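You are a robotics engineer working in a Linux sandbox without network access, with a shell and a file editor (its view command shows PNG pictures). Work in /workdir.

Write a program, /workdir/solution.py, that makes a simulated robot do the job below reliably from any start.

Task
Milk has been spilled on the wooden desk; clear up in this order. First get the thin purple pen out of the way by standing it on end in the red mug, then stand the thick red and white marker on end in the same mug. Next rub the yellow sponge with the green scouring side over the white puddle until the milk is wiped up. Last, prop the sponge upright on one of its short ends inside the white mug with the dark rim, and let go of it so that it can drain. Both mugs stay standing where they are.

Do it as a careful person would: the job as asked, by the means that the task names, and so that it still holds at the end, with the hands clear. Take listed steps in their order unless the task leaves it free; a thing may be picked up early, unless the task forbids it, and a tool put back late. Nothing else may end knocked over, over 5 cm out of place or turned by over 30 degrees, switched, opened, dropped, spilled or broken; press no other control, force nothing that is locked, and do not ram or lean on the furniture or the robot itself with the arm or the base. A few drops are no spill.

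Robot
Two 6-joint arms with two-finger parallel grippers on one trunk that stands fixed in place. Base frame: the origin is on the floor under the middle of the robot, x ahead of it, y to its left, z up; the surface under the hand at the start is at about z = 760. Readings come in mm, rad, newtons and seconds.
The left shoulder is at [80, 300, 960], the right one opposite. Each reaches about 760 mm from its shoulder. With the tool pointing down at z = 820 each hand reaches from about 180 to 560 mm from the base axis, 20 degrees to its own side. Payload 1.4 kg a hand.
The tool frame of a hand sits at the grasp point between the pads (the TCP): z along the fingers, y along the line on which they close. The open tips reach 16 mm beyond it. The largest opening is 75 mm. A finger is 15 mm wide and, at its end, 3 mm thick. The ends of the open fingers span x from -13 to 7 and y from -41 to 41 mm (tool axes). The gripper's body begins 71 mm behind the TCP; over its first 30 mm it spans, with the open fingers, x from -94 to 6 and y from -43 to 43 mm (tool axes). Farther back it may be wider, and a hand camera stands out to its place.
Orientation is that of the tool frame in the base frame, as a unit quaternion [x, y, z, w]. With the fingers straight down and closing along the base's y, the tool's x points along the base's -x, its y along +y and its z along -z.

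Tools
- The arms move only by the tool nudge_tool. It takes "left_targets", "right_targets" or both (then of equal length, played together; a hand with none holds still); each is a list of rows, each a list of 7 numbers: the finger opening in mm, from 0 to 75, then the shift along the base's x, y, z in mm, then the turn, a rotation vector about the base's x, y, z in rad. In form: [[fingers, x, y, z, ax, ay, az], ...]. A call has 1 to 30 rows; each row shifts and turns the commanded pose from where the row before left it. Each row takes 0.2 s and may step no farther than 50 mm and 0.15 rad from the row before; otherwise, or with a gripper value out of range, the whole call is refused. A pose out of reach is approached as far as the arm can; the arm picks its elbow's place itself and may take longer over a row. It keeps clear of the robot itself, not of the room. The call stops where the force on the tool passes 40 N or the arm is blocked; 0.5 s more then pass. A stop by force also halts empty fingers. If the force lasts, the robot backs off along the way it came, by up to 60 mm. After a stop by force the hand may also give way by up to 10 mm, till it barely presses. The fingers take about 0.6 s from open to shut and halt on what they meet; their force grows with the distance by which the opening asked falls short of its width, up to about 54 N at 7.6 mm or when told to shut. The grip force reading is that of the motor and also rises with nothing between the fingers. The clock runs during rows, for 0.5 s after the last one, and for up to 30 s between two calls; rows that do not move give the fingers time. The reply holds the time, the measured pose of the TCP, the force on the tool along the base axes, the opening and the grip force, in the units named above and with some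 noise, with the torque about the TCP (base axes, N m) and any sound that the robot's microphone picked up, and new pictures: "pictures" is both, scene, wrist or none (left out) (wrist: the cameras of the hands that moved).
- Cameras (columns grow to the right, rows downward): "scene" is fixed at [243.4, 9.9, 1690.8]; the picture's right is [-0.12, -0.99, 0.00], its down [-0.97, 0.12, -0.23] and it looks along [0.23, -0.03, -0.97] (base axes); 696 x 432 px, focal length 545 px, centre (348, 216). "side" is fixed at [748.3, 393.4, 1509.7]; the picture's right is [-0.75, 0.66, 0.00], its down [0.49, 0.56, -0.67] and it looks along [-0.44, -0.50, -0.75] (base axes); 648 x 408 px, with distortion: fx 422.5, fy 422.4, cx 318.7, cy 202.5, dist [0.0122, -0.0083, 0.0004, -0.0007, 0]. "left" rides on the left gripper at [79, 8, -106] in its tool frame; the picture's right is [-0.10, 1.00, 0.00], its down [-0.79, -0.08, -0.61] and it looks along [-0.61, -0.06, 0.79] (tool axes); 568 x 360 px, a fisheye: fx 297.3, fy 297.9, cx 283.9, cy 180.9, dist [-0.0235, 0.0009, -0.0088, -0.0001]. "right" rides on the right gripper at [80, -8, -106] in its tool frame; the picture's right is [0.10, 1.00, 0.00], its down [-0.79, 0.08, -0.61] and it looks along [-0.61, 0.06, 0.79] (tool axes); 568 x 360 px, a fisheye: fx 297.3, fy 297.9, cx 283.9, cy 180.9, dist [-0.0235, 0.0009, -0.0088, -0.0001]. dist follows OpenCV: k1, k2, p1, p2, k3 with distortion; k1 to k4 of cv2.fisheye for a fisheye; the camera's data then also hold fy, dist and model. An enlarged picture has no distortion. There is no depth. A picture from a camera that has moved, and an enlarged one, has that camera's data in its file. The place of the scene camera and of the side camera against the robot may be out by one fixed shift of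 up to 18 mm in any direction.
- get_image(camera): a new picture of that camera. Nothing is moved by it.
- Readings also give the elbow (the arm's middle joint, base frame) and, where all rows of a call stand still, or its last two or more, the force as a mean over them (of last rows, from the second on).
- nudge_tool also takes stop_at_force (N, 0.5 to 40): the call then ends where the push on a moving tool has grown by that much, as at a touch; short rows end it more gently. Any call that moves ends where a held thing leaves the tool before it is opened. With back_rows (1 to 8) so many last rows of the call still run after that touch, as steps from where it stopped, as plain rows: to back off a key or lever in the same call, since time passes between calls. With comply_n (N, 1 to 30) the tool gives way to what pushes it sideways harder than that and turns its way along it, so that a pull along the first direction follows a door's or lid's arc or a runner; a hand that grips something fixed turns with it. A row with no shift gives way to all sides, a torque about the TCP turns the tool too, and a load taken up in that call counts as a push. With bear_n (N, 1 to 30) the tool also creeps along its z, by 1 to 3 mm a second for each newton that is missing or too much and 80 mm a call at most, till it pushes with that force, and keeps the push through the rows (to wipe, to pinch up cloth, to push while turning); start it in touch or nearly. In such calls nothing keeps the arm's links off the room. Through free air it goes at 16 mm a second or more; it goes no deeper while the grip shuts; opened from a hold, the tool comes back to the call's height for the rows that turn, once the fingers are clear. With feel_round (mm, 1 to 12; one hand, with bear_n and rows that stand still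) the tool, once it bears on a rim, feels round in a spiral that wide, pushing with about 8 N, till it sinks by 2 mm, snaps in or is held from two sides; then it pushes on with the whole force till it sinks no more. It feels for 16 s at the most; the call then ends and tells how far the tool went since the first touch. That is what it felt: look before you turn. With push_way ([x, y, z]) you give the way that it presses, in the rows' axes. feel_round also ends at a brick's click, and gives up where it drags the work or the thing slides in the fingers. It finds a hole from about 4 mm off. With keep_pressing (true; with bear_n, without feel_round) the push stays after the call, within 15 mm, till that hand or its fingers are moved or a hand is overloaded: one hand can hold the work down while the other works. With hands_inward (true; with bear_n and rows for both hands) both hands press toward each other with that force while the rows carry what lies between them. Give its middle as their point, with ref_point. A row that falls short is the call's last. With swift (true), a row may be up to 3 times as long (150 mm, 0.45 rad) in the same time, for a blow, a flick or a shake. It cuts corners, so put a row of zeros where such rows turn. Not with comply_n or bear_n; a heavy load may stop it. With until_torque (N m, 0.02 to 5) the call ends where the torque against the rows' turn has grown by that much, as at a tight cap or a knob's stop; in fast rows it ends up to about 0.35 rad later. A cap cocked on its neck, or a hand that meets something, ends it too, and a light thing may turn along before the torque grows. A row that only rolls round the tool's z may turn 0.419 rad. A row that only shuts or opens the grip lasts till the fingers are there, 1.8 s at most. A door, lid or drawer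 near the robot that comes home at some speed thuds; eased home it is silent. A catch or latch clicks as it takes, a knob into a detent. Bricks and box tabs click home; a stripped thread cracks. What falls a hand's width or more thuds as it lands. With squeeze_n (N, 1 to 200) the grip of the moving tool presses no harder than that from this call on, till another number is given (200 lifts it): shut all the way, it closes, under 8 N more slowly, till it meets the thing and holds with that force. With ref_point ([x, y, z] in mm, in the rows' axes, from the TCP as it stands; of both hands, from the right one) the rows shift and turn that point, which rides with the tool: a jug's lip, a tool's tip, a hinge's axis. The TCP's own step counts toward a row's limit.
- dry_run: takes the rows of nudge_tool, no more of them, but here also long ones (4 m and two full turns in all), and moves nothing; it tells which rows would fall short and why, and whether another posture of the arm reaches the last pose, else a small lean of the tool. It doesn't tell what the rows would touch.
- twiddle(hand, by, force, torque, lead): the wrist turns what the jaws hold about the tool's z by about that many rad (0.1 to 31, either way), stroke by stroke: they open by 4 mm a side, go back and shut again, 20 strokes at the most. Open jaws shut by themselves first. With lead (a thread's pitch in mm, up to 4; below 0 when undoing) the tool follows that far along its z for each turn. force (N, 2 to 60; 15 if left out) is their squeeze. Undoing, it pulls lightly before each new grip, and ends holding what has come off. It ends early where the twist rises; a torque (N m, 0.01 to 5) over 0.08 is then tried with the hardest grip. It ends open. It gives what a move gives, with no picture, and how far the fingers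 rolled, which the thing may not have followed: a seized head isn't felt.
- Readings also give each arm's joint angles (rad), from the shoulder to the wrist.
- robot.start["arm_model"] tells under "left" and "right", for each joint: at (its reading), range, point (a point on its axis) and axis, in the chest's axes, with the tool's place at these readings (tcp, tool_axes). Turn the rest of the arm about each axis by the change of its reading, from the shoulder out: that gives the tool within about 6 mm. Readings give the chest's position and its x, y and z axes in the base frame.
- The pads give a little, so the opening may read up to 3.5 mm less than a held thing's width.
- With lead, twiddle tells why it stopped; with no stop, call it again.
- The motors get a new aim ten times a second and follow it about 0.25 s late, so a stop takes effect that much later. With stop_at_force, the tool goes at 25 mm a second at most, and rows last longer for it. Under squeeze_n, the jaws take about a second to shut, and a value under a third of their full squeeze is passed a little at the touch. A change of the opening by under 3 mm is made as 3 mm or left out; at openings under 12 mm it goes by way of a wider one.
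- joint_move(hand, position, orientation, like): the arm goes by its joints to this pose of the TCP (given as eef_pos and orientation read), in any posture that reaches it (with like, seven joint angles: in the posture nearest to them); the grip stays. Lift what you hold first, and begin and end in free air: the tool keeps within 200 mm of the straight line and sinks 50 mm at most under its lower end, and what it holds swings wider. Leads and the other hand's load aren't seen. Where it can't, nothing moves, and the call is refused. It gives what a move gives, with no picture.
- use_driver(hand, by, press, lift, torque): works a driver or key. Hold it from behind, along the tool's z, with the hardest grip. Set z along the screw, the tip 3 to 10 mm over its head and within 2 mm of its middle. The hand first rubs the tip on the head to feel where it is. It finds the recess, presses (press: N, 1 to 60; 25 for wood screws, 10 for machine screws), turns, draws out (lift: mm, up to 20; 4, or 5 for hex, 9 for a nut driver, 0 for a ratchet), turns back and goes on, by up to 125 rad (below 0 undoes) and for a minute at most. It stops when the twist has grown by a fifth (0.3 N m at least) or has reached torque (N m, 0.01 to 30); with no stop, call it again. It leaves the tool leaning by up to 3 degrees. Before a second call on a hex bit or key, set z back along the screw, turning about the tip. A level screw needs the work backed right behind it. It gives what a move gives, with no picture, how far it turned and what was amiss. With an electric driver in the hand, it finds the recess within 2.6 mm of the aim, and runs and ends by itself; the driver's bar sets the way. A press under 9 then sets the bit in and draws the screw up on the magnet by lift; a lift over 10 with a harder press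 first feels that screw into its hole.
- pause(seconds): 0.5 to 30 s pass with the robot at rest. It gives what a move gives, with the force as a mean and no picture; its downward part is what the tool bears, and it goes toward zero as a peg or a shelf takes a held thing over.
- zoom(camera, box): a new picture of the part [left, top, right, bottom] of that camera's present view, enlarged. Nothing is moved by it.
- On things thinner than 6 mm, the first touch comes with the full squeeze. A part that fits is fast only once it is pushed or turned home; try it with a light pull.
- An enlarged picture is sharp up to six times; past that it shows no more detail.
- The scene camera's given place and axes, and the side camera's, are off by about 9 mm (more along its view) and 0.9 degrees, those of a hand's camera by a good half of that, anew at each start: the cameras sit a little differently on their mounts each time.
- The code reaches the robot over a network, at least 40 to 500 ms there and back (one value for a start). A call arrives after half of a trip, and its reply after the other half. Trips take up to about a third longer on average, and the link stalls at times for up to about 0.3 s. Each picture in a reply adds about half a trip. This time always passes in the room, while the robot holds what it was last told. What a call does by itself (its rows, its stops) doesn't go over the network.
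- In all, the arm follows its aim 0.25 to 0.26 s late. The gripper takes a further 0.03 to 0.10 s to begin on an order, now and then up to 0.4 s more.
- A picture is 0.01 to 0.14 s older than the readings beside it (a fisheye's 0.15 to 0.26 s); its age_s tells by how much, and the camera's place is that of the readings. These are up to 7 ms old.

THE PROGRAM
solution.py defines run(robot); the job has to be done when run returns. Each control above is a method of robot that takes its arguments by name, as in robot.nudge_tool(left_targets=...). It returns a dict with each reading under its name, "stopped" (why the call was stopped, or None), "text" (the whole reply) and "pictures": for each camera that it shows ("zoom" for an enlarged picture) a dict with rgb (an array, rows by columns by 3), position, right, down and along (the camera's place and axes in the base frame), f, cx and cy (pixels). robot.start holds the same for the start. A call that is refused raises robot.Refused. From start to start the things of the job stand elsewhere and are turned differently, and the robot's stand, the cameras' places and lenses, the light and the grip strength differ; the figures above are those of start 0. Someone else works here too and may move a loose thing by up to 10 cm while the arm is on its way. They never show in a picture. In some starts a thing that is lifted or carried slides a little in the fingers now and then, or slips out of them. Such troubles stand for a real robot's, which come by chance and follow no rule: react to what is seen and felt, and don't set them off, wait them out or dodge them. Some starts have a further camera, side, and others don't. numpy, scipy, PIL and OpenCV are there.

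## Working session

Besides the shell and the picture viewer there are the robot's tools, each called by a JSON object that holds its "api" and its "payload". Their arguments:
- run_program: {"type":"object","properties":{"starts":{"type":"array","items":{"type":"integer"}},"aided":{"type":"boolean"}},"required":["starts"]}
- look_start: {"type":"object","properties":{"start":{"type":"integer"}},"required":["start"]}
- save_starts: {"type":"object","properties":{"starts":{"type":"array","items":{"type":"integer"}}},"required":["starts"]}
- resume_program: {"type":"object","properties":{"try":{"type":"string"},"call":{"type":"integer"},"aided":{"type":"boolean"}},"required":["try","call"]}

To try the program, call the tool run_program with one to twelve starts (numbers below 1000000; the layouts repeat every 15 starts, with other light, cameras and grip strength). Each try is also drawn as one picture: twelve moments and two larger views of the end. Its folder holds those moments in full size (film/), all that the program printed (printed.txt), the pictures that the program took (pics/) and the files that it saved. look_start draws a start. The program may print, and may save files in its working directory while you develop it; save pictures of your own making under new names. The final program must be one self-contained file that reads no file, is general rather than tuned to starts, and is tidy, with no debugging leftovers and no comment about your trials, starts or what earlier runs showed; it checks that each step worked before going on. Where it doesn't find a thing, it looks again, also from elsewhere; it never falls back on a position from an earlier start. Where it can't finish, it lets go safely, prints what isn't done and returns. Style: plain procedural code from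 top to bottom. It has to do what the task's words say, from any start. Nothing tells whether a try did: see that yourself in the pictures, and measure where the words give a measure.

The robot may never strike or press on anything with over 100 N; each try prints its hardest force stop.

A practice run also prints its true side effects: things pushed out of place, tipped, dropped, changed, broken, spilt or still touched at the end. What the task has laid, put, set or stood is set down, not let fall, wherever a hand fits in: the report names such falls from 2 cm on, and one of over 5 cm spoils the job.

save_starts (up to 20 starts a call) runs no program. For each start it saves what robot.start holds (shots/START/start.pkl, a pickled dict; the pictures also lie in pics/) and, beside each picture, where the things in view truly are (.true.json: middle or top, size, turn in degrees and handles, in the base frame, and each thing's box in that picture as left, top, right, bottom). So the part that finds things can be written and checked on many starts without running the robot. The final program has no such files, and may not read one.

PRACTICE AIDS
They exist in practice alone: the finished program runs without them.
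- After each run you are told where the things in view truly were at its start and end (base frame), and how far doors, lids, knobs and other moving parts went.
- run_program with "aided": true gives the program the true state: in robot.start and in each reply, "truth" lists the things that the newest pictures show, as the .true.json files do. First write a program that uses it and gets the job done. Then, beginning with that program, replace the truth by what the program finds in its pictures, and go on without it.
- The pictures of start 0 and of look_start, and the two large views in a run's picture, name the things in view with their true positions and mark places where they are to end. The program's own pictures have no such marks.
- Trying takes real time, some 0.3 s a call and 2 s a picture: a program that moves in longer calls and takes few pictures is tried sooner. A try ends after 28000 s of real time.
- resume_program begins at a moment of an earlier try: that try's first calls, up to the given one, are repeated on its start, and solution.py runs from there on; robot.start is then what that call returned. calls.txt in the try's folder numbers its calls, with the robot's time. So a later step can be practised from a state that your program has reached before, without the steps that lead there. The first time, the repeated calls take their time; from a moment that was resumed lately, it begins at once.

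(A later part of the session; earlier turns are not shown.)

```bash
cd /workdir; cat src/e_plan.py src/f_motion.py
```

```text
# ---------------------------------------------------------------- planning

THINGS = {}    # the poses of the mugs and of what lies on the desk
STANDING = {}  # the poses of what stands in a mug
SPOTS = {}     # point lists: "tall" things, the "puddle" as first seen, the "milk" left, the known "desk"
HELD = {}      # for a hand that holds something: its name and its pose in the tool's frame
FAILED = []    # the ways (name, hand, azimuth) to a thing or into a mug that have not worked

WORK_WIDTH = 525.0
PUSH = 65.0
OPEN = {"pen": 32, "marker": 42, "sponge": 75}
HAND_POINTS = {opening: hand_points(opening) for opening in (10, 20, 32, 44, 75)}


def obstacles(*left_out):
    """Balls for everything on the desk but the named things."""
    known = {**THINGS, **STANDING}
    return np.vstack([balls(SPOTS["tall"], 12)] + [balls_of(name, known[name]) for name in known if name not in left_out])


def gap(moving, fixed):
    """The least distance of the moving balls from the fixed ones, which count as reaching down to the desk."""
    low, high = moving.min(0), moving.max(0)
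    fixed = fixed[np.all((fixed[:, :2] > low[:2] - 120) & (fixed[:, :2] < high[:2] + 120), axis=1)]
    moving = moving[moving[:, 2] < np.max(fixed[:, 2] + fixed[:, 3], initial=0) + 120]
    beside = np.hypot(moving[:, :1] - fixed[:, 0], moving[:, 1:2] - fixed[:, 1]) - fixed[:, 3]
    above = moving[:, 2:3] - fixed[:, 2] - fixed[:, 3]
    distance = np.where(np.minimum(beside, above) > 0, np.hypot(beside, above), np.maximum(beside, above))
    return np.min(distance - moving[:, 3:], initial=60)


def hand_balls(hand, pose, opening, load=None):
    """Balls for the hand and the wrist and for a load (its name and its pose in the tool's frame)."""
    points = HAND_POINTS[min(HAND_POINTS, key=lambda size: abs(size - opening))]
    found = [balls(placed(pose, points), 0), balls([placed(pose, -WRIST_TO_TCP)], 42)]
    q = joints_for(hand, pose)
    if q is not None:
        found.append(balls(arm_chain(hand, q)[0][2:3], 48))
    if load:
        found.append(balls_of(load[0], compose(pose, load[1])))
    return np.vstack(found)


def room(moving, fixed):
    return min(gap(moving, fixed), WORK_WIDTH - (np.abs(moving[:, 1]) + moving[:, 3]).max())


def risk(hand, pose, opening, fixed, load=None):
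    """Near 0 for a pose with room all round and in easy reach; from 1 on it touches or is out of reach."""
    spare = slack(hand, pose)
    if spare < 0.02:
        return 9.0
    return np.exp(-spare / 0.08) + min(np.exp(-room(hand_balls(hand, pose, opening, load), fixed) / 10), 9)


def penalty(name, hand, azimuth):
    """What it costs to come at a thing or a mug in a way that has failed before."""
    return 0.15 * sum(failed[:2] == (name, hand) and np.cos(failed[2] - azimuth) > 0.9 for failed in FAILED)


def eased(hand, pose, point=FINGERTIP):
    """The pose itself or, where the arm can't take it, the one least tilted about a point of the tool that it can."""
    for tilt in np.radians(np.arange(0, 42, 2)):
        turns = [rot(tilt * axis) @ pose[1] for axis in circle(1, 0, 12 if tilt else 1)]
        best = max(((placed(pose, point) - axes @ point, axes) for axes in turns), key=lambda option: slack(hand, option))
        if slack(hand, best) > 0.005:
            return best
    raise Setback("the place is out of reach")


def grip_on(name, pose, style):
    """The tool's pose for a grip on a lying thing; the inset and the height place the fingertips."""
    azimuth, lean, roll, inset, height = style
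    along = heading(bearing(pose[1][:, 0]))
    along *= np.sign(along @ heading(azimuth))
    axes = rot(roll * along) @ attitude(bearing(along), lean)
    tip = pose[0] - (LENGTH[name] / 2 - inset) * along + (height - HEIGHT[name]) * Z
    return tip - axes @ FINGERTIP, axes


def hold_for(name, pose, style):
    """The pose in the tool's frame that a lying thing has after a grip in this style; the pads undo its roll."""
    hold = compose(invert(grip_on(name, pose, (*style[:2], 0, *style[3:]))), (pose[0], levelling(pose) @ pose[1]))
    if name == "sponge" and hold[1][0, 0] > 0:
        hold = compose(hold, (np.zeros(3), rot(np.pi * Z)))
    return hold


def foot_of(name, hold):
    """The far end of a thing that is held by its end, and the way to it, in the tool's frame."""
    way = hold[1][:, 0] * np.sign(hold[1][:, 0] @ hold[0])
    return hold[0] + LENGTH[name] / 2 * way, way


def pose_at_mug(name, hold, placing, height):
    """The tool's pose with the held thing's foot this high over the rim, on the way into its mug.

    A placing is the azimuth of the hand, the thing's upward direction, and its spot in the mug at half depth.
    The foot goes in nearer to the middle and moves out to that spot on its way down.
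    """
    azimuth, up, spot = placing
    foot, way = foot_of(name, hold)
    axes = attitude(azimuth, -np.arctan2(-way[0], way[2]))
    axes = rot(np.cross(up, axes @ way)) @ axes
    spot = spot * np.interp(height, [-70, 0], [1, 0.5])
    return THINGS[HOME[name]][0] + spot - 40 * Z + (height + 40) * up / up[2] - axes @ foot, axes


def lookout_pose(hand, name, hold, placing):
    """A pose above and short of the mug, tipped so that the hand's camera sees the mug beyond the fingertips."""
    poses = []
    for short in (100, 70, 40, 10):
        pose = moved(pose_at_mug(name, hold, placing, 58), short * heading(placing[0]))
        sight = placed(invert(pose), THINGS[HOME[name]][0]) - HAND_CAMERA
        turn = rot((np.arctan2(sight[0], sight[2]) + 0.27) * Y)
        poses.append(compose(pose, (HAND_CAMERA - turn @ HAND_CAMERA, turn)))
    return max(poses, key=lambda pose: min(slack(hand, pose), 0.08))


def standing_in(mug_name):
    return [name for name in STANDING if HOME[name] == mug_name]


def ways_into_mug(hand, name):
    """The slants and spots at which a thing can go into its mug, each with the risk of touching there.

    A slant toward the shoulder brings a far mug into reach, and makes the pen leave room for the marker.
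    """
    rim = THINGS[HOME[name]][0]
    toward = heading(bearing(np.array([60, 300 * SIDE[hand], 0]) - rim))
    inside = [balls_of(other, STANDING[other]) for other in standing_in(HOME[name])]
    for slant in {"pen": (0.13, 0.26), "marker": (0, 0.12, 0.24), "sponge": (0, 0.06, 0.12)}[name]:
        up = unit(Z + slant * toward)
        for spot in np.vstack([np.zeros(3), circle(12, 0, 8), circle(19, 0, 12)])[:21 if inside else 1]:
            danger = (3 if name == "sponge" else 0.3) * slant
            for share, over, weight in ((0.5, 40, 1), (1, 40, 0.25), (1, -50, 0.25)) if name in RODS else ():
                out = np.linalg.norm(share * spot + over * slant * toward) + WIDTH[name] / 2
                danger += weight * np.exp((out - 35) / 6)
            for body in inside:
                apart = np.linalg.norm(np.cross(body[:, :3] - rim - spot + 40 * Z, up), axis=1) - body[:, 3]
                danger += 0.5 * np.exp((WIDTH[name] / 2 - apart.min()) / 9)
            yield up, spot, danger


def best_placing(hand, name, hold):
    """The least risk with which the hand stands the held thing in its mug, and the placing for it."""
    mug_name = HOME[name]
    fixed = np.vstack([obstacles(name, mug_name, *standing_in(mug_name)), balls(handle_points(THINGS[mug_name]), 7)])
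    inside = np.vstack([fixed[:0]] + [balls_of(other, STANDING[other]) for other in standing_in(mug_name)])
    best = 9.0, None
    for up, spot, danger in sorted(ways_into_mug(hand, name), key=lambda way: way[2]):
        for azimuth in np.radians(np.arange(-180, 180, 6)):
            placing = azimuth, up, spot
            total = danger + 2 * penalty(mug_name, hand, azimuth)
            if total < best[0]:
                total += np.exp(-slack(hand, pose_at_mug(name, hold, placing, 45)) / 0.08)
            if total < best[0]:
                pose = pose_at_mug(name, hold, placing, 14 - HEIGHT[mug_name])
                total += risk(hand, pose, OPEN[name], fixed) + np.exp(-gap(hand_balls(hand, pose, WIDTH[name]), inside) / 8)
                best = min(best, (total, placing), key=lambda option: option[0])
    return best


def release_height(hand, name, hold, placing):
    """The lowest height of the held thing's foot over the rim at which the fingers keep off that rim."""
    rim = balls(THINGS[HOME[name]][0] + circle(40, -2), 2)
    for height in np.arange(MUG_FLOOR + 3 - HEIGHT[HOME[name]], 0, 2):
        pose = pose_at_mug(name, hold, placing, height)
        if all(gap(hand_balls(hand, pose, opening), rim) > 2 for opening in (0.7 * WIDTH[name], OPEN[name])):
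            break
    return height


def grip_options(name, pose, by_end):
    """The grips to choose from, each with a small cost for how far it is from the preferred one."""
    soft = name == "sponge"
    for azimuth in bearing(pose[1][:, 0]) + np.array([0, np.pi]):
        for lean in (0.45, 0.6, 0.7) if by_end else (0.0, 0.25, 0.5, 0.7):
            for roll in (0, -0.1, 0.1, -0.2, 0.2) if soft else (0,):
                inset = (14 if soft else 20) if by_end else LENGTH[name] / 2 - 10 + 12 * lean
                height = (4 if by_end else 8) if soft else 0
                yield (azimuth, lean, roll, inset, height), 0.3 * abs(lean - (0.6 if by_end else 0.4)) + abs(roll)


def best_grip(name, by_end):
    """The least risk, with its hand and style, of taking a thing: by its end to stand it up, or by its middle."""
    pose, fixed, options, to_use = THINGS[name], obstacles(name), [], {}
    for hand in SIDE:
        for style, cost in grip_options(name, pose, by_end):
            to_take = risk(hand, grip_on(name, pose, style), OPEN[name], fixed)
            if to_take < 1.3 and (hand, style[1]) not in to_use:
                hold = hold_for(name, pose, style)
                to_use[hand, style[1]] = (best_placing(hand, name, hold) if by_end else best_stroke(hand, name, hold))[0]
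            later = to_use.get((hand, style[1]), 9)
            options.append((to_take + later + cost + penalty(name, hand, style[0]), max(to_take, later / 2), hand, style))
    return min(options)[1:]


def resting_pose(name, hold, place, yaw):
    """The tool's pose in which the held thing lies level at a place, the hand heading to the yaw."""
    upright = hold[1] @ np.diag([1, 1, 1] if hold[1][2, 2] < 0 else [1, -1, -1])
    upright = upright @ np.diag([1, 1, 1] if upright[0, 0] < 0 else [-1, -1, 1])
    return compose((np.r_[place[:2], place[2] + HEIGHT[name]], rot(yaw * Z)), invert((hold[0], upright)))


def best_stroke(hand, name, hold):
    """The least risk with which the hand rubs the held sponge round the puddle, and the heading for it."""
    if name != "sponge" or not len(SPOTS["milk"]):
        return 0.0, 0.0
    centre, fixed = SPOTS["milk"].mean(0), obstacles(name)
    options = [(np.mean([risk(hand, resting_pose(name, hold, centre + offset, yaw), 46, fixed, (name, hold))
                         for offset in circle(18, 0, 4)]), yaw) for yaw in np.radians(np.arange(-180, 180, 20))]
    return min(options)


def on_desk(point):
    """How far a point lies inside the part of the desk on which things have been seen."""
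    return cv2.pointPolygonTest(cv2.convexHull(SPOTS["desk"][:, :2].astype(np.float32)), point[:2].tolist(), True)


def best_push(name):
    """The hand, its style and the way in which it tips an upset sponge over, if it can with the green side up."""
    pose, fixed, options = THINGS[name], obstacles(name), []
    for side in (-1, 1):
        way = side * heading(bearing(pose[1][:, 1]))
        fallen = pose[0] + (15 + HEIGHT[name]) * way + (15 - HEIGHT[name]) * Z
        cost = 0.2 * side + np.exp(-gap(balls([fallen], 36), fixed) / 10) - min(on_desk(fallen), 0) / 60
        for hand in SIDE:
            for azimuth in bearing(pose[1][:, 0]) + np.array([0, np.pi]):
                for lean in (0, 0.3, 0.6):
                    style = azimuth, lean, 0, LENGTH[name] / 2, 1.5 * HEIGHT[name]
                    start = grip_on(name, pose, style)
                    danger = max(risk(hand, moved(start, reach * way), 75, fixed) for reach in (0, PUSH))
                    options.append((danger + cost + penalty(name, hand, azimuth), danger, hand, style, way))
    return min(options, key=lambda option: option[0])[1:]


def best_rest(hand, name, hold):
    """The tool's pose that lays the held thing on a free spot from where it can be taken by its end."""
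    fixed = obstacles(name)
    taken = np.vstack([fixed, balls(SPOTS["puddle"][::20], 15)])
    spots = plan_view((500, 0), (200, 400), SPOTS["desk"][0, 2], 20).reshape(-1, 3)
    spots = [spot for spot in spots if on_desk(spot) > 0]
    spots.sort(key=lambda spot: 0.05 * np.linalg.norm(spot - AIM[hand][0]) - gap(balls([spot], 35), taken))
    options = []
    for spot in spots[:24]:
        for yaw in bearing(spot - [60, 300 * SIDE[hand], 0]) + np.radians([0, -30, 30, -60, 60]):
            rest, lying = resting_pose(name, hold, spot, yaw), (spot + HEIGHT[name] * Z, rot(yaw * Z))
            danger = (risk(hand, rest, OPEN[name], fixed) + np.exp(-gap(balls_of(name, lying), taken) / 10)
                      + risk(hand, grip_on(name, lying, (yaw, 0.6, 0, 15, 0)), OPEN[name], fixed))
            options.append((danger + 0.0002 * np.linalg.norm(spot - AIM[hand][0]), rest))
    return min(options, key=lambda option: option[0])[1]


# ---------------------------------------------------------------- moving

NOW = {}      # the latest readings
AIM = {}      # each hand's commanded pose, which the soft arm trails
OPENING = {}  # each hand's commanded opening


def tool(hand):
    axes = Rotation.from_quat(NOW[hand + "_orientation"]).as_matrix()
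    return np.array(NOW[hand + "_eef_pos"], float), LEVEL[hand] @ axes


def holds(hand):
    return NOW[hand + "_grip_force"] > 1.5 and NOW[hand + "_opening"] > 4


def rows_for(hand, path):
    return [[float(OPENING[hand]), *(b[0] - a[0]).tolist(), *(rotvec(b[1] @ a[1].T) @ LEVEL[hand]).tolist()]
            for a, b in zip(path, path[1:])]


def line_path(start, goal, step):
    shift, turn = goal[0] - start[0], rotvec(goal[1] @ start[1].T)
    count = int(max(np.linalg.norm(shift) / step, np.linalg.norm(turn) / (step / 300))) + 1
    return [(start[0] + share * shift, rot(share * turn) @ start[1]) for share in np.linspace(0, 1, count + 1)]


def joint_path(hand, first, last):
    """The tool's path while the joints turn evenly from the first angles to the last."""
    for count in range(1, 99):
        path = [arm_chain(hand, q)[1] for q in np.linspace(first, last, count + 1)]
        rows = np.array(rows_for(hand, path))
        if np.linalg.norm(rows[:, 1:4], axis=1).max() < 42 and np.linalg.norm(rows[:, 4:], axis=1).max() < 0.145:
            return path


def follow(robot, hand, path, opening=None, **options):
    """Sends the hand along a path that begins at its commanded pose, and lets it come to rest.

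    Foam that gives in the grip can stop a call as if it had been lost; while it is held, the hand goes on.
    """
    OPENING[hand] = OPENING[hand] if opening is None else opening
    path, stops = path + path[-1:], 0
    while len(path) > 1:
        NOW.update(robot.nudge_tool(**{hand + "_targets": rows_for(hand, path[:31])}, **options))
        if not NOW["stopped"]:
            AIM[hand], path = path[:31][-1], path[30:]
            continue
        AIM[hand], stops = tool(hand), stops + 1
        row = re.search(r"row (\d+)", NOW["stopped"])
        if not row or "held thing left" not in NOW["stopped"] or not holds(hand) or stops > 12:
            raise Setback(f"the {hand} hand was stopped: {NOW['stopped']}")
        row = min(int(row[1]), len(path) - 1)
        path = line_path(AIM[hand], path[row], 30) + path[row + 1:]


def set_fingers(robot, hand, opening):
    follow(robot, hand, [AIM[hand]], opening, squeeze_n=25)


def glide(robot, hand, goal, step=30.0, point=FINGERTIP):
    follow(robot, hand, line_path(AIM[hand], eased(hand, goal, point), step))


def steer(robot, hand, goal, step=20.0, point=FINGERTIP):
    """Brings a point of the tool to where it lies in the goal pose, allowing for the lag of the soft arm.

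    The hand always comes from above, so that the friction in its joints makes it lag alike each time.
    """
    now = placed(AIM[hand], point)
    goal = moved(goal, np.clip(now - placed(tool(hand), point), -12, 12))
    path = [AIM[hand]]
    for height in (0,) if placed(goal, point)[2] < now[2] - 10 else (28, 28, 0):
        path += line_path(path[-1], eased(hand, moved(goal, height * Z), point), step)[1:]
    follow(robot, hand, path)


def touch_down(robot, hand, press):
    """Lowers the hand in short steps until it sinks no farther, and leaves its command this far beyond the touch."""
    pressed = 0.0
    for _ in range(8):
        before = tool(hand)[0][2]
        glide(robot, hand, moved(AIM[hand], -6 * Z))
        sunk = before - tool(hand)[0][2]
        pressed = pressed + 6 - sunk if sunk < 4.5 else 0.0
        if sunk < 3 and pressed > 5:
            return glide(robot, hand, moved(AIM[hand], (pressed - press) * Z))
    raise Setback("the desk is not where it was seen")


def sink(robot, hand, shift, point):
    """Lowers the hand by a shift, in steps, and tells whether the way was free; where it is held up, it eases off."""
    aim, usual = AIM[hand], max(tool(hand)[0][2] - AIM[hand][0][2], 4)
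    for share in np.linspace(0, 1, int(abs(shift[2]) / 16) + 2)[1:]:
        glide(robot, hand, moved(aim, share * shift), 12, point)
        short = tool(hand)[0][2] - AIM[hand][0][2] - usual
        if short > 10:
            glide(robot, hand, moved(AIM[hand], short * Z), 12, point)
            return False
    return True


def travel(robot, hand, goal, opening=None):
    """Moves by the joints to a pose in free air, with the shoulder raised as far as the things below need."""
    first, last = joints_for(hand, eased(hand, AIM[hand])), joints_for(hand, eased(hand, goal))
    fixed, load, paths = obstacles(), HELD.get(hand), []
    for raised in (0, 0.08, 0.16, 0.25, 0.35, 0.5):
        corners = [first, first - raised * np.eye(6)[1], last - raised * np.eye(6)[1], last]
        legs = [joint_path(hand, a, b) for a, b in zip(corners, corners[1:])]
        bodies = [hand_balls(hand, pose, OPENING[hand], load) for pose in legs[1]]
        clear = min(min(room(body, fixed) - 30, (body[:, 2] - body[:, 3]).min() - DESK - 85) for body in bodies)
        paths.append((min(clear, 0), -raised, legs[0][1:] + legs[1][1:] + legs[2][1:] if raised else legs[1][1:]))
        if clear >= 0:
            break
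    path = max(paths, key=lambda option: option[:2])[2]
    follow(robot, hand, line_path(AIM[hand], path[0], 44) + path[1:], opening)
    if np.linalg.norm(tool(hand)[0] - AIM[hand][0]) > 30:
        AIM[hand] = tool(hand)
        raise Setback(f"the {hand} hand has not arrived")


def rise(robot, hand, height):
    """Lifts the hand straight up until its tool point is at least this far above the desk."""
    if AIM[hand][0][2] < DESK + height:
        glide(robot, hand, moved(AIM[hand], (DESK + height - AIM[hand][0][2]) * Z))


def park(robot, hand):
    """Draws the empty hand back from the desk, out of the fixed cameras' view."""
    goal = np.array([290.0, 350 * SIDE[hand], DESK + 200]), attitude(0.2 * SIDE[hand], 0)
    if np.linalg.norm(AIM[hand][0] - goal[0]) > 1:
        rise(robot, hand, 120)
        travel(robot, hand, goal, 75)
```

```bash
cd /workdir; cat src/g_look.py
```

```text
# ---------------------------------------------------------------- looking

CAMERA_SHIFT = {}  # each hand camera's offset from its given place
SEEN_IN_MUG = {}   # the rods that a hand's camera saw standing after they were let go: their poses from the mug

DESK_MIDDLE = np.array([510.0, 0, DESK])
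DESK_SPAN = (200, 450)
FIXED_DOUBTS = (1, 0.005)


def arm_bodies():
    bodies = []
    for hand in SIDE:
        links, pose = arm_chain(hand, np.delete(NOW[hand + "_joint angles"], 2))
        bodies += [np.vstack([box(a - 45, a + 45), box(b - 45, b + 45)]) for a, b in zip(links, links[1:])]
        bodies += [placed(pose, piece + 12 * np.sign(piece - piece.mean(0))) for piece in hand_pieces(75)]
    return bodies


def fixed_picture(robot, camera, centre, span):
    """An enlarged picture, from a fixed camera, of the desk around a place."""
    view = robot.start["pictures"][camera]
    size = view["rgb"].shape[1::-1]
    reach = np.array([*span, 30])
    pixels = project(view, box(centre - reach, centre + reach))
    low = np.clip(pixels.min(0), 0, np.subtract(size, 60))
    high = np.clip(pixels.max(0), low + 60, size)
    reply = robot.zoom(camera=camera, box=[int(value) for value in (*low, *high)])
    return prepare(reply["pictures"]["zoom"], arm_bodies())


def hand_picture(robot, hand):
    NOW.update(robot.get_image(camera=hand))
    picture, pose = NOW["pictures"][hand], tool(hand)
    picture = {**picture, **{axis: LEVEL[hand] @ picture[axis] for axis in ("right", "down", "along")}}
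    picture["position"] = pose[0] + LEVEL[hand] @ (picture["position"] - pose[0]) + pose[1] @ CAMERA_SHIFT[hand]
    pieces = finger_pieces(NOW[hand + "_opening"]) + [box((-94, -43, -80), (6, 43, -64))]
    return prepare(picture, [placed(pose, piece) for piece in pieces])


def desk_views(robot):
    """Pictures of the desk, first from the fixed cameras, then from the hands; each with its doubts."""
    for camera in ("scene", "side"):
        if camera in robot.start["pictures"]:
            yield fixed_picture(robot, camera, DESK_MIDDLE + 30 * Z, DESK_SPAN), FIXED_DOUBTS
    for hand, side in SIDE.items():
        for x, y, azimuth in ((430, 250, 0), (450, 250, -1.3), (410, 90, -0.6)):
            travel(robot, hand, (np.array([x, y * side, DESK + 195]), attitude(azimuth * side, 0.05)))
            yield hand_picture(robot, hand), (8, 0.04)
        park(robot, hand)


def bodies_on_desk():
    return [body for name, pose in THINGS.items() for body in body_of(name, pose)]


def look_into_mug(robot, mug_name):
    """Takes a close look at a mug for its handle and for what stands in it."""
    picture = fixed_picture(robot, "scene", THINGS[mug_name][0], (85, 85))
    mug, quality = locate(picture, mug_name, THINGS[mug_name][0], (30, 30), FIXED_DOUBTS, THINGS[mug_name])
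    THINGS[mug_name] = mug = with_handle(picture, mug_name, mug if quality > 0.4 else THINGS[mug_name])
    for name in HOME:
        if HOME[name] == mug_name and name not in THINGS:
            pose, shown = standing_sponge(picture, mug) if name == "sponge" else standing_rod(picture, name, mug)
            if shown > (0.45 if name == "sponge" else 0.8):
                STANDING[name] = pose
            elif name in SEEN_IN_MUG:
                STANDING[name] = moved(SEEN_IN_MUG[name], mug[0])


def sponge_in(picture, doubts, flat_fit):
    """The name and pose under which the sponge shows on the desk: lying flat, or upset by a fall or a knock."""
    fits = {"sponge": flat_fit}
    for name in UPSET if flat_fit[1] < 0.75 else ():
        fits[name] = locate(picture, name, DESK_MIDDLE + HEIGHT[name] * Z, DESK_SPAN, doubts)
    fits = {name: fit for name, fit in fits.items() if fit[1] > 0.58 and stands_out(picture, name, fit[0])}
    return {name: fits[name][0] for name in sorted(fits, key=lambda name: fits[name][1])[-1:]}


def survey(robot):
    """Parks the hands and finds everything anew; what one camera doesn't show is sought with the next."""
    for hand in SIDE:
        park(robot, hand)
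    SPOTS.update({kind: points - SPOTS["origin"] for kind, points in SPOTS.items()})
    looked_into = set()
    THINGS.clear()
    STANDING.clear()
    for count, (picture, doubts) in enumerate(desk_views(robot)):
        sought = [name for name in (*HOME, *MUGS) if not any(known.startswith(name) for known in (*THINGS, *STANDING))]
        fits = {name: locate(picture, name, DESK_MIDDLE + HEIGHT[name] * Z, DESK_SPAN, doubts) for name in sought}
        for name, (pose, quality) in fits.items():
            if quality > (0.42 if name in MUGS else 0.75) and (name != "sponge" or stands_out(picture, name, pose)):
                THINGS[name] = pose
        if count == 0:
            SPOTS["tall"] = tall_spots(picture)
        for mug_name in set(MUGS) & set(THINGS) - looked_into:
            look_into_mug(robot, mug_name)
            looked_into.add(mug_name)
        for name in set(fits) - {*THINGS, *STANDING, *MUGS}:
            if name == "sponge":
                THINGS.update(sponge_in(picture, doubts, fits[name]))
            elif fits[name][1] > 0.5:
                THINGS[name] = fits[name][0]
        if not len(SPOTS["puddle"]):
            puddle = puddle_in(picture, (500, 0), (220, 420), bodies_on_desk())
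            if puddle is not None:
                SPOTS["puddle"] = SPOTS["milk"] = puddle
        if len(THINGS) + len(STANDING) == len(HOME) + len(MUGS) and len(SPOTS["puddle"]):
            break
    for hand in SIDE:
        park(robot, hand)
    places = [np.r_[pose[0][:2], DESK] for pose in THINGS.values()]
    SPOTS["desk"] = np.vstack([SPOTS["desk"], SPOTS["puddle"][::50], *places])
    for name in set(MUGS) & set(THINGS):
        SPOTS["tall"] = SPOTS["tall"][np.linalg.norm((SPOTS["tall"] - THINGS[name][0])[:, :2], axis=1) > 75]


def look_at_milk(robot):
    picture = fixed_picture(robot, "scene", SPOTS["puddle"].mean(0), (110, 110))
    SPOTS["milk"] = milk_left(picture, SPOTS["puddle"], bodies_on_desk())


def check_neighbours(robot, wanted, close_view=None):
    """Notes where someone has moved one of the other things; what the arm hides is sought in a hand's picture."""
    picture = fixed_picture(robot, "scene", DESK_MIDDLE + 30 * Z, DESK_SPAN)
    for name in [name for name in THINGS if name != wanted]:
        view, before, least = picture, moved(THINGS[name], -SPOTS["origin"]), 6
        in_plain_view, sure = hidden_share(view, name, before) < 0.2, 0.55 if name in MUGS else 0.7
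        if refine(view, name, before, before, [3, 3, 1, 0.01, 0.01, 0.05])[1] > 0.3:
            continue
        pose, quality = locate(view, name, before[0], (110, 110), FIXED_DOUBTS, before)
        if quality < sure and close_view:
            view, before, least = close_view, THINGS[name], 32
            pose, quality = locate(view, name, before[0], (110, 110), (8, 0.04), before)
        shift = (pose[0] - before[0]) * [1, 1, 0]
        if quality > sure and hidden_share(view, name, pose) < 0.45 and (np.linalg.norm(shift) > least or in_plain_view):
            shift_thing(name, shift)
            THINGS[name] = THINGS[name][0], with_handle(view, name, pose)[1] if name in MUGS else levelling(pose) @ pose[1]
        elif name in MUGS and in_plain_view and quality < 0.3:
            raise Setback(f"the {name} has been moved")


def shift_thing(name, shift):
    THINGS[name] = moved(THINGS[name], shift)
    STANDING.update({other: moved(pose, shift) for other, pose in STANDING.items() if HOME[other] == name})


def track(picture, hand, name, span, leeway, tilt_doubt):
    """Finds a thing anew in a hand's picture. Tells whether it was "unseen", "there" or has "moved".

    The tilt that a mug or the sponge seems to have is the hand's own, and corrects its readings.
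    A shift within the leeway is taken for the cameras' disagreement, and all known places follow it.
    """
    expected = THINGS[name]
    pose, quality = locate(picture, name, expected[0], (span, span), (8, tilt_doubt), expected)
    if quality < 0.45:
        return "unseen"
    turn, point = levelling(pose), AIM[hand][0]
    if name not in RODS and tilt_doubt > 0.01 and quality > 0.6 and np.linalg.norm(rotvec(turn @ LEVEL[hand])) < 0.2:
        LEVEL[hand], AIM[hand] = turn @ LEVEL[hand], (point, turn @ AIM[hand][1])
        pose = point + turn @ (pose[0] - point), turn @ pose[1]
    shift = pose[0] - expected[0]
    there = np.linalg.norm(shift[:2]) < leeway
    for other in THINGS if there else [name]:
        shift_thing(other, shift)
    if there:
        SPOTS.update({kind: points + shift for kind, points in SPOTS.items()})
    if name not in MUGS:
        THINGS[name] = pose[0], levelling(pose) @ pose[1]
    return "there" if there else "moved"


def seat_in_fingers(picture, pose, name, hold):
    """How a held thing sits in the fingers: as before while its near end stays put, else as it fits best."""
    shape = name if name in RODS else "pinched sponge" if hold[1][2, 2] < 0 else "pinched sponge, yellow up"
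    points, normals, offsets, strength = edges(picture, shape, compose(pose, hold), 8)
    distance = np.linalg.norm(points - picture["position"], axis=1)
    near = (distance < distance.min(initial=200) + 15) & (np.abs(normals[:, 1]) > 0.5)
    if near.sum() > 3 and np.mean((np.abs(offsets[near]) <= 1.5) & (strength[near] > 0.15)) > 0.6:
        return hold
    spread = [4, 1, 4, 0.02, 0.1, 0.02] if name in RODS else [4, 0.5, 4, 0.04, 0.1, 0.04]
    best = 0.0, hold
    for pitch, slide in [(0, 0), (0, -12), (0, 12)] + [(0.14 * step, 0) for step in (-5, -4, -3, -2, -1, 1, 2, 3)]:
        turn = rot(pitch * Y)
        start = compose(pose, compose((slide * hold[1][:, 0] + PINCH - turn @ PINCH, turn), hold))
        fit, quality = refine(picture, shape, start, start, spread, pose[1])
        seat = compose(invert(pose), fit)
        change = np.linalg.norm(seat[0] - hold[0]) + 30 * np.linalg.norm(rotvec(seat[1] @ hold[1].T))
        score = quality * (len(edges(picture, shape, fit, 3)[0]) + 6) * np.exp(-change / 90)
        if quality > 0.35 and score > best[0]:
            best = score, seat
    return best[1]


def look_at_load(robot, hand):
    """Checks that the hand still holds its load and sees how it sits; gives the picture with the load blanked."""
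    picture, pose = hand_picture(robot, hand), tool(hand)
    name, hold = HELD[hand]
    if not holds(hand):
        raise Setback(f"the {name} is not in the fingers")
    HELD[hand] = name, seat_in_fingers(picture, pose, name, hold)
    hiding = shadow(picture, body_of(name, compose(pose, HELD[hand][1])), 3)
    return {**picture, "hidden": np.maximum(picture["hidden"], hiding)}


def hangs_on_finger(picture, hand, left):
    """Whether the sponge has gone from the pose in which it was left, and shows right at an open fingertip."""
    pose, quality = refine(picture, "sponge", left, left, [8, 8, 8, 0.15, 0.15, 0.15])
    if quality > 0.55 and np.linalg.norm(pose[0] - left[0]) < 25:
        return False
    inside = NOW[hand + "_opening"] / 2 - 3
    points = [placed(tool(hand), [[x, side * inside, z] for x, z in ((2, 12), (-4, 6), (-10, 0))]) for side in (-1, 1)]
    return sample(picture["foam"], project(picture, points)).mean(1).max() > 0.6
```

```bash
cd /workdir; cat src/h_job.py src/z_dev.py; cat tmp/v.py tmp/p.py tmp/ed.py
```

```text
# ---------------------------------------------------------------- the steps of the job

def look_at_thing(robot, hand, name, span, leeway, tilt_doubt):
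    found = track(hand_picture(robot, hand), hand, name, span, leeway, tilt_doubt)
    if found != "there":
        raise Setback(f"the {name} is {found}")


def miss_of(hand, goal):
    """The way from the hand to a goal: forward, sideways and up."""
    return (goal[0] - tool(hand)[0]) @ rot(bearing(np.cross(goal[1][:, 1], Z)) * Z)


def come_over(robot, hand, name, style, heights, tolerance):
    """Steers the hand to these heights over its grip, looking at each, until it is in line at the last."""
    for height in heights:
        steer(robot, hand, moved(grip_on(name, THINGS[name], style), height * Z))
        if np.linalg.norm(tool(hand)[0] - AIM[hand][0]) > 19:
            raise Setback(f"the hand is held up on its way to the {name}")
        look_at_thing(robot, hand, name, 30, 25, 0.05)
        forward, sideways, up = miss_of(hand, grip_on(name, THINGS[name], style))
        if -up < heights[-1] + 12 and abs(sideways) < tolerance and abs(forward) < 5:
            break


def straddle_sponge(robot, hand, style):
    """Brings the open fingers down on both sides of the sponge, which leaves them little room."""
    for _ in range(3):
        come_over(robot, hand, "sponge", style, (38, 38, 38, 38), 1.5)
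        for height in (17, 0):
            steer(robot, hand, moved(grip_on("sponge", THINGS["sponge"], style), height * Z), 12)
            look_at_thing(robot, hand, "sponge", 0, 12, 0.01)
            _, sideways, up = miss_of(hand, grip_on("sponge", THINGS["sponge"], style))
            if abs(sideways) > 6.5:
                break
            if -up < 7:
                return
        glide(robot, hand, moved(AIM[hand], 45 * Z))
    raise Setback("the fingers don't come down beside the sponge")


def pick_up(robot, name, hand, style):
    """Comes down on a lying thing in stages, looking at each, takes it and lifts it."""
    FAILED.append((name, hand, style[0]))
    travel(robot, hand, moved(grip_on(name, THINGS[name], style), 110 * Z), OPEN[name])
    look_at_thing(robot, hand, name, 70, 45, 0.06)
    body = hand_balls(hand, grip_on(name, THINGS[name], style), OPEN[name])
    needed = np.clip(room(body, obstacles(name)) - 4, -2, 25)
    check_neighbours(robot, name, hand_picture(robot, hand))
    if room(body, obstacles(name)) < needed:
        raise Setback(f"there is no room for the hand at the {name}")
    if name in RODS:
        come_over(robot, hand, name, style, (58, 24, 24), 4)
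        steer(robot, hand, moved(grip_on(name, THINGS[name], style), 7 * Z), 12)
        touch_down(robot, hand, 2)
    else:
        come_over(robot, hand, name, style, (68,), 2)
        straddle_sponge(robot, hand, style)
    HELD[hand] = name, hold_for(name, THINGS.pop(name), style)
    set_fingers(robot, hand, 0 if name in RODS else 48 if style[3] < 25 else 42)
    if not holds(hand) or name in RODS and abs(NOW[hand + "_opening"] - WIDTH[name]) > 6:
        let_go(robot, hand)
        raise Setback(f"the fingers have missed the {name}")
    rise(robot, hand, 110)
    look_at_load(robot, hand)
    FAILED.pop()


def let_go(robot, hand):
    """Opens the fingers and draws them away, from the sponge along their length, so that no tip catches in it."""
    name, hold = HELD[hand]
    set_fingers(robot, hand, OPEN[name])
    del HELD[hand]
    start, left = AIM[hand], compose(tool(hand), hold)
    way = Z if name in RODS else -start[1][:, 2]
    for shake in (0, 8, 14):
        if shake:
            glide(robot, hand, start, 18)
            follow(robot, hand, [moved(start, shake * side * start[1][:, 1]) for side in (0, 1, -1, 1, -1, 0)])
        glide(robot, hand, moved(start, 10 * Z + 70 * way), 18)
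        picture = hand_picture(robot, hand)
        if name in RODS or not hangs_on_finger(picture, hand, left):
            break
    return picture


def lay_down(robot, hand):
    """Lays the held thing on a free spot of the desk and takes the hand off it."""
    travel(robot, hand, moved(best_rest(hand, *HELD[hand]), 85 * Z))
    look_at_load(robot, hand)
    steer(robot, hand, moved(best_rest(hand, *HELD[hand]), 8 * Z))
    touch_down(robot, hand, 2)
    let_go(robot, hand)


def plan_placing(hand):
    name, hold = HELD[hand]
    danger, placing = best_placing(hand, name, hold)
    if danger > 2 or release_height(hand, name, hold, placing) > MUG_FLOOR + 25 - HEIGHT[HOME[name]]:
        raise Setback(f"the {name} can't be stood up from this grip")
    return placing


def come_to_mug(robot, hand):
    """Brings the held thing upright to just over its mug's opening; gives the placing."""
    name = HELD[hand][0]
    mug_name = HOME[name]
    for _ in range(4):
        first = plan_placing(hand)
        travel(robot, hand, lookout_pose(hand, *HELD[hand], first))
        found = track(look_at_load(robot, hand), hand, mug_name, 130, 45, 0.08)
        if found == "unseen":
            raise Setback(f"the {mug_name} is unseen")
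        check_neighbours(robot, mug_name, look_at_load(robot, hand))
        placing = plan_placing(hand)
        if np.cos(placing[0] - first[0]) < 0.85:
            placing = first
        for stage, height in enumerate((50, 14, 10, 10, 10, 10)):
            foot = foot_of(*HELD[hand])[0]
            goal = pose_at_mug(*HELD[hand], placing, height)
            miss = np.linalg.norm((placed(goal, foot) - placed(tool(hand), foot))[:2])
            if found == "moved":
                break
            if stage > 1 and miss < (4 if name in RODS else 2.5) or stage == 5 and miss < 6:
                return placing
            steer(robot, hand, goal, 20, foot)
            found = track(look_at_load(robot, hand), hand, mug_name, 110, 25, 0.01)
        if stage > 1:
            glide(robot, hand, moved(AIM[hand], 40 * placing[1]))
    raise Setback(f"the {name} doesn't come to lie over the {mug_name}")


def stand_in_mug(robot, hand):
    """Lowers the held thing into its mug, lets go of it there and looks whether it stands."""
    name = HELD[hand][0]
    mug_name = HOME[name]
    placing, free = come_to_mug(robot, hand), True
    FAILED.append((mug_name, hand, placing[0]))
    for stage in range(3):
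        foot = foot_of(*HELD[hand])[0]
        now = placed(tool(hand), foot)
        heights = now[2] - THINGS[mug_name][0][2], release_height(hand, *HELD[hand], placing) if stage else -18
        on_course, target = (placed(pose_at_mug(*HELD[hand], placing, height), foot) for height in heights)
        if stage == 2 and (target[2] > now[2] - 3 or not free):
            break
        free = sink(robot, hand, target - on_course + np.clip(on_course - now, -3, 3), foot)
        blocked = not free and placed(tool(hand), foot)[2] > target[2] + (15 if stage else 0)
        found = track(look_at_load(robot, hand), hand, mug_name, 30, 18, 0.01)
        off = np.linalg.norm((placed(tool(hand), foot_of(*HELD[hand])[0]) - THINGS[mug_name][0])[:2])
        if blocked or found == "moved" or off > 38:
            raise Setback(f"the {name} has not gone into the {mug_name}")
    FAILED.pop()
    picture = let_go(robot, hand)
    track(picture, hand, mug_name, 30, 25, 0.01)
    mug = THINGS[mug_name]
    STANDING[name], shown = standing_rod(picture, name, mug) if name in RODS else standing_sponge(picture, mug)
    if name in RODS and shown > 0.45:
        SEEN_IN_MUG[name] = moved(STANDING[name], -mug[0])


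def wipe(robot, hand):
    """Sets the held sponge on the milk and rubs it round in loops, as wide as the neighbours allow.

    Where the sponge clings to the desk and lags behind the hand's command, the hand presses less.
    """
    yaw = best_stroke(hand, *HELD[hand])[1]
    travel(robot, hand, moved(resting_pose(*HELD[hand], SPOTS["milk"].mean(0), yaw), 85 * Z))
    check_neighbours(robot, "sponge", look_at_load(robot, hand))
    middle, fixed = resting_pose(*HELD[hand], SPOTS["milk"].mean(0), yaw), obstacles()
    if room(hand_balls(hand, middle, OPENING[hand], HELD[hand]), fixed) < 0:
        raise Setback("there is no room for the hand at the milk")
    steer(robot, hand, moved(middle, 8 * Z))
    touch_down(robot, hand, 7)
    level = AIM[hand][0][2] - middle[0][2]
    for count, widest in enumerate((15, 25, 35, 42, 42, 42, 42, 42, 42, 30, 0)):
        path, before = [AIM[hand]], tool(hand)[0]
        for angle in yaw + np.pi * (count + 0.5 + np.arange(1, 9) / 8):
            for radius in np.linspace(widest, 0, 12):
                pose = moved(middle, radius * heading(angle))
                if slack(hand, pose) > 0.05 and room(hand_balls(hand, pose, OPENING[hand], HELD[hand]), fixed) > 12:
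                    break
            path += line_path(path[-1], moved(pose, level * Z), 22)[1:]
        follow(robot, hand, path)
        lag = (np.linalg.norm(path[-1][0] - path[0][0]) - np.linalg.norm(tool(hand)[0] - before)) / 2
        level += np.clip((lag - 12) / 4, 0, 3)
    rise(robot, hand, 100)
    look_at_load(robot, hand)


def tip_over(robot, name):
    """Lays an upset sponge flat again with a sideways push of the open fingers."""
    danger, hand, style, way = best_push(name)
    if danger > 1.3:
        raise Setback(f"there is no way to the {name}")
    FAILED.append((name, hand, style[0]))
    travel(robot, hand, moved(grip_on(name, THINGS[name], style), 100 * Z), 75)
    look_at_thing(robot, hand, name, 70, 45, 0.06)
    come_over(robot, hand, name, style, (50, 50), 8)
    steer(robot, hand, grip_on(name, THINGS[name], style))
    glide(robot, hand, moved(AIM[hand], PUSH * way), 10)
    rise(robot, hand, 160)
    FAILED.pop()


def attempt(robot, name):
    """One try at the next step with this thing; one that can't be taken by its end is first laid elsewhere."""
    wiping = name == "sponge" and len(SPOTS["milk"]) > 0
    by_end = not wiping
    danger, hand, style = best_grip(name, by_end)
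    if by_end and danger > 0.9:
        other = best_grip(name, False)
        if other[0] < danger:
            by_end, (danger, hand, style) = False, other
    if danger > 1.3:
        raise Setback(f"there is no way to take the {name}")
    pick_up(robot, name, hand, style)
    if wiping:
        wipe(robot, hand)
    if by_end:
        stand_in_mug(robot, hand)
    else:
        lay_down(robot, hand)


def recover(robot):
    """After a setback: lifts the hands out of harm's way and lays down what they still hold."""
    for hand in SIDE:
        for _ in range(3):
            try:
                if hand in HELD and holds(hand):
                    lowest = balls_of(HELD[hand][0], compose(tool(hand), HELD[hand][1]))[:, 2].min()
                    glide(robot, hand, moved(AIM[hand], max(DESK + 130 - lowest, 0) * Z))
                    lay_down(robot, hand)
                HELD.pop(hand, None)
                park(robot, hand)
                break
            except Setback as setback:
                print("Setback:", setback)


def get_ready(robot):
    """Parks the hands and finds where their cameras sit."""
    NOW.update(robot.start)
    SPOTS.update({kind: np.zeros((0, 3)) for kind in ("tall", "puddle", "milk", "desk")}, origin=np.zeros(3))
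    for hand in SIDE:
        AIM[hand], OPENING[hand] = tool(hand), 75
    for hand in SIDE:
        park(robot, hand)
        NOW.update(robot.get_image(camera=hand))
        pictures = [robot.start["pictures"][hand], NOW["pictures"][hand]]
        CAMERA_SHIFT[hand] = camera_shift(pictures, tool(hand), NOW[hand + "_opening"])


def left_to_do():
    """The steps that are not done, in their order, each with the thing that it needs."""
    steps = [("stand the pen in the red mug", "pen", "pen" in STANDING),
             ("stand the marker in the red mug", "marker", "marker" in STANDING),
             ("wipe up the milk", "sponge", len(SPOTS["puddle"]) and not len(SPOTS["milk"])),
             ("stand the sponge in the white mug", "sponge", "sponge" in STANDING)]
    return [(words, name) for words, name, done in steps if not done]


def run(robot):
    get_ready(robot)
    tries = []
    for _ in range(33):
        try:
            survey(robot)
            if tries and tries[-1] == "wipe up the milk":
                look_at_milk(robot)
            steps = left_to_do()
            if not steps or tries.count(steps[0][0]) >= 8:
                break
            words, name = steps[0]
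            tries.append(words)
            upset = [known for known in THINGS if known in UPSET]
            if name == "sponge" and upset:
                tip_over(robot, upset[0])
            elif name in THINGS and HOME[name] in THINGS and (words != "wipe up the milk" or len(SPOTS["milk"])):
                attempt(robot, name)
            else:
                print("Not all that is needed can be found.")
                break
        except Setback as setback:
            print("Setback:", setback)
            recover(robot)
    for words, _ in left_to_do():
        print("Not done:", words)




# ---------------------------------------------------------------- development log
import pickle, sys, time
np.set_printoptions(precision=1, suppress=True, linewidth=200)
LOG, MOVES = [], []
import builtins
_file = open('log.txt', 'w')
def print(*a):
    builtins.print(*a, file=_file, flush=True)
    if str(a[0]).startswith(('Setback', 'Not', 'END', 'MOVED')): builtins.print(NOW.get('time'), *[str(x)[:110] for x in a])
_run, _prepare, _locate, _look_at_load, _best_grip, _best_placing, _rod, _sponge, _handle, _milk, _survey = (
    run, prepare, locate, look_at_load, best_grip, best_placing, standing_rod, standing_sponge, with_handle, milk_left, survey)
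def _where(depth=2):
    f, names = sys._getframe(depth), []
    while f and f.f_code.co_name != 'run':
        if f.f_code.co_name not in ('follow', 'call', 'attempt', '<lambda>'): names.append(f.f_code.co_name)
        f = f.f_back
    return '/'.join(names[::-1])
def prepare(picture, hiding=()):
    LOG.append({'picture': {**picture, 'rgb': cv2.imencode('.png', picture['rgb'])[1]}, 'hiding': list(hiding), 'fits': [], 'where': _where(),
                'now': {k: v for k, v in NOW.items() if k not in ('pictures', 'text', 'arm_model')}, 'held': dict(HELD), 'level': dict(LEVEL), 'things': dict(THINGS), 'standing': dict(STANDING), 'spots': dict(SPOTS)})
    return _prepare(picture, hiding)
def _note(kind, name, pose, q):
    LOG[-1]['fits'].append((kind, name, pose, q)); print(f'      [{len(LOG)-1}] {kind} {name} q={q:.2f}', pose[0], 'x', pose[1][:, 0].round(2).tolist())
def locate(picture, name, *a):
    r = _locate(picture, name, *a); _note('locate', name, *r); return r
def standing_rod(picture, name, mug):
    r = _rod(picture, name, mug); _note('standing', name, *r); return r
def standing_sponge(picture, mug):
    r = _sponge(picture, mug); _note('standing', 'sponge', *r); return r
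def with_handle(picture, name, pose):
    r = _handle(picture, name, pose); LOG[-1]['handle'] = r; print('      handle', name, round(np.degrees(bearing(r[1][:, 0])))); return r
def milk_left(picture, puddle, covering):
    r = _milk(picture, puddle, covering); LOG[-1]['milk'] = r; print('      milk left', len(r) * 2.25); return r
def look_at_load(robot, hand):
    r = _look_at_load(robot, hand); name, hold = HELD[hand]; pose = compose(tool(hand), hold)
    shape = name if name in RODS else "pinched sponge" if hold[1][2, 2] < 0 else "pinched sponge, yellow up"
    q = refine({**r, 'hidden': _prepare({**r}, LOG[-1]['hiding'])['hidden']}, shape, pose, pose, [.1, .1, .1, .001, .001, .001])[1]
    LOG[-1]['fits'].append(('held', shape, pose, q)); foot, way = foot_of(name, hold)
    print(f'      [{len(LOG)-1}] held {name} q={q:.2f}', hold[0], 'foot', foot, 'pitch', round(np.degrees(np.arctan2(-way[0], way[2])), 1)); return r
def best_grip(name, by_end):
    t = time.process_time(); r = _best_grip(name, by_end)
    print('PLAN', name, 'end' if by_end else 'middle', round(r[0], 2), r[1], np.degrees(r[2][:3]), r[2][3:], 'cpu', round(time.process_time() - t, 1)); return r
def best_placing(hand, name, hold):
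    r = _best_placing(hand, name, hold)
    if hand in HELD: print('SIDE', name, round(r[0], 2), r[1] and (round(np.degrees(r[1][0])), r[1][1].round(2).tolist(), r[1][2], 'release', release_height(hand, name, hold, r[1]) + HEIGHT[HOME[name]] - MUG_FLOOR))
    return r
_track, _hangs = track, hangs_on_finger
def track(picture, hand, name, span, leeway, tilt_doubt):
    r = _track(picture, hand, name, span, leeway, tilt_doubt); print('      track', r, THINGS[name][0], 'level', np.degrees(LEVEL[hand][2, :2])); return r
def hangs_on_finger(*a):
    r = _hangs(*a); print('      hangs', r); return r
_check = check_neighbours
def check_neighbours(*a):
    before = dict(THINGS); _check(*a)
    for n in THINGS:
        if np.linalg.norm(THINGS[n][0] - before[n][0]) > 0: print('MOVED', n, THINGS[n][0] - before[n][0])
def survey(robot):
    _survey(robot); print('SURVEY', NOW['time'], 'lying', list(THINGS), 'standing', list(STANDING), 'puddle', len(SPOTS['puddle']) * 4, SPOTS['puddle'].mean(0) if len(SPOTS['puddle']) else None)
class _Robot:
    def __init__(self, robot): self.robot, self.start, self.Refused, self.count = robot, robot.start, robot.Refused, 0
    def __getattr__(self, name):
        def call(**k):
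            r = getattr(self.robot, name)(**k); self.count += 1
            for h in SIDE:
                if h + '_targets' in k:
                    rows = np.array(k[h + '_targets']); path = sys._getframe(1).f_locals.get('path'); path = path[:31]; aim = path[-1]
                    t = np.array(r[h + '_eef_pos']), LEVEL[h] @ Rotation.from_quat(r[h + '_orientation']).as_matrix()
                    MOVES.append((h, path, r[h + '_joint angles'], t, _where(), dict(HELD)))
                    print(f"{self.count} t={r['time']} {h[0]} {_where()} n={len(rows)}", t[0], 'lag', t[0] - aim[0], np.degrees(rotvec(t[1] @ aim[1].T)), 'F', r[h + '_contact_force'], 'o', r[h + '_opening'], r[h + '_grip_force'], r['stopped'] or '', [l for l in r['text'].split('\n') if 'sound' in l.lower() or 'short' in l.lower()] or '')
            if r.get('truth'): print('         truth', [(t['name'], t['centre'], t.get('tilt')) for t in r['truth'] if t['name'] in ('pen', 'marker pen', 'sponge', 'mug', 'enamel mug')])
            return r
        return call
def run(robot):
    wrapped = _Robot(robot)
    if 'scene' not in (robot.start.get('pictures') or {}):
        pics = {}
        for c in ('scene', 'side', 'left', 'right'):
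            try: pics[c] = robot.get_image(camera=c)['pictures'][c]
            except robot.Refused: pass
        wrapped.start = {**robot.start, 'pictures': pics}
    try: _run(wrapped)
    finally: pickle.dump((LOG, MOVES), open('log.pkl', 'wb')); print('END')
# v.py RUN cols H [idx] [crop]
from lib import *
def load_log(run): return pickle.load(open(glob.glob(f'/workdir/runs/{run}*/log.pkl')[0],'rb'))
def pic_of(e): return prepare({**e['picture'],'rgb':cv2.imdecode(e['picture']['rgb'],1)},e['hiding'])
if __name__=='__main__':
    L,M=load_log(sys.argv[1]); cols,H=int(sys.argv[2]),int(sys.argv[3])
    idx=eval('list(np.r_['+sys.argv[4]+'])') if len(sys.argv)>4 and sys.argv[4] else range(len(L)); ims=[]
    plain=len(sys.argv)>5 and 'p' in sys.argv[5]; crop=len(sys.argv)>5 and 'c' in sys.argv[5]
    for i in idx:
        if i>=len(L): continue
        e=L[i]; p=pic_of(e); k=2 if H>330 or crop else 1
        im=draw(p,[] if plain else [(n,pose) for kind,n,pose,q in e['fits'] if q>.3],k)
        if not plain:
            pts=([handle_points(e['handle'])] if 'handle' in e else [])+([e['milk'][::6]] if 'milk' in e else [])+([tall_spots(p)] if e['where'].endswith('desk_views/fixed_picture') else [])
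            for P in pts:
                for q in (project(p,P) if len(P) else []): cv2.circle(im,tuple((q*k).astype(int).tolist()),k,(255,0,255),-1)
        if crop and p.get('model'): im=im[40:560,308:828]
        s=H/im.shape[0]; im=cv2.resize(im,None,fx=s,fy=s,interpolation=cv2.INTER_AREA)[:H,:int(H*(1 if crop else 1.62))]
        ims.append(label(im,f"{i} {e['where'].split('/')[-3:][0]} "+' '.join(f'{q:.2f}' for *_,q in e['fits'])))
    sheet(ims,cols)
import sys,re,glob
# p.py RUN from to [t]
L=open((glob.glob(f'/workdir/runs/{sys.argv[1]}*/log.txt')+glob.glob(f'/workdir/runs/{sys.argv[1]}*/printed.txt'))[0]).read().split('\n'); a,b=int(sys.argv[2]),int(sys.argv[3]); n=0; last={}
for l in L:
    m=re.match(r'(\d+) t=',l)
    if m: n=int(m[1])
    if 'truth' in l:
        T={k:(c,t) for k,c,t in eval(l.split('truth')[1])}; ch={k:v for k,v in T.items() if last.get(k)!=v}; last.update(T)
        if ch and a<=n<=b: print('     TRUE',' '.join(f'{k} {[int(x) for x in v[0]]} {v[1] or ""}' for k,v in ch.items()))
        continue
    if a<=n<=b:
        if 'locate' in l and re.search(r'q=0\.[0-3]',l) and len(sys.argv)<5: continue
        l=re.sub(r'F \[(.*?), (.*?), (.*?)\]',r'Fz \3',l); l=re.sub(r' +',' ',l); l=l.replace('survey/survey','survey').replace('stand_in_mug/come_to_mug','come').replace('steer/glide','steer'); l=re.sub(r' x \[.*?\]$','',l) if 'locate' in l else l
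        if 'locate' in l and len(sys.argv)<5: q=re.search(r'\[\d+\]',l)[0]+re.search(r' q=\S+',l)[0]; continue
        if 'track' in l: l=l.replace('track',q if len(sys.argv)<5 else '')
        l=re.sub(r'\] \[[-\d. ]*\] Fz','] Fz',l).replace('[ ','[').replace('; the commanded pose is now the measured one','')
        print(l[:190])
import re
def sub(f,a,b,n=1):
    f='/workdir/src/'+f if '/' not in f else f
    s=open(f).read(); assert s.count(a)>=1,(f,a); assert n==0 or s.count(a)==n,(f,a,s.count(a)); open(f,'w').write(s.replace(a,b))
def swap(f,start,end,new):
    f='/workdir/src/'+f if '/' not in f else f
    s=open(f).read(); a=s.index(start); b=s.index(end,a) if end else len(s); open(f,'w').write(s[:a]+new+s[b:])
```

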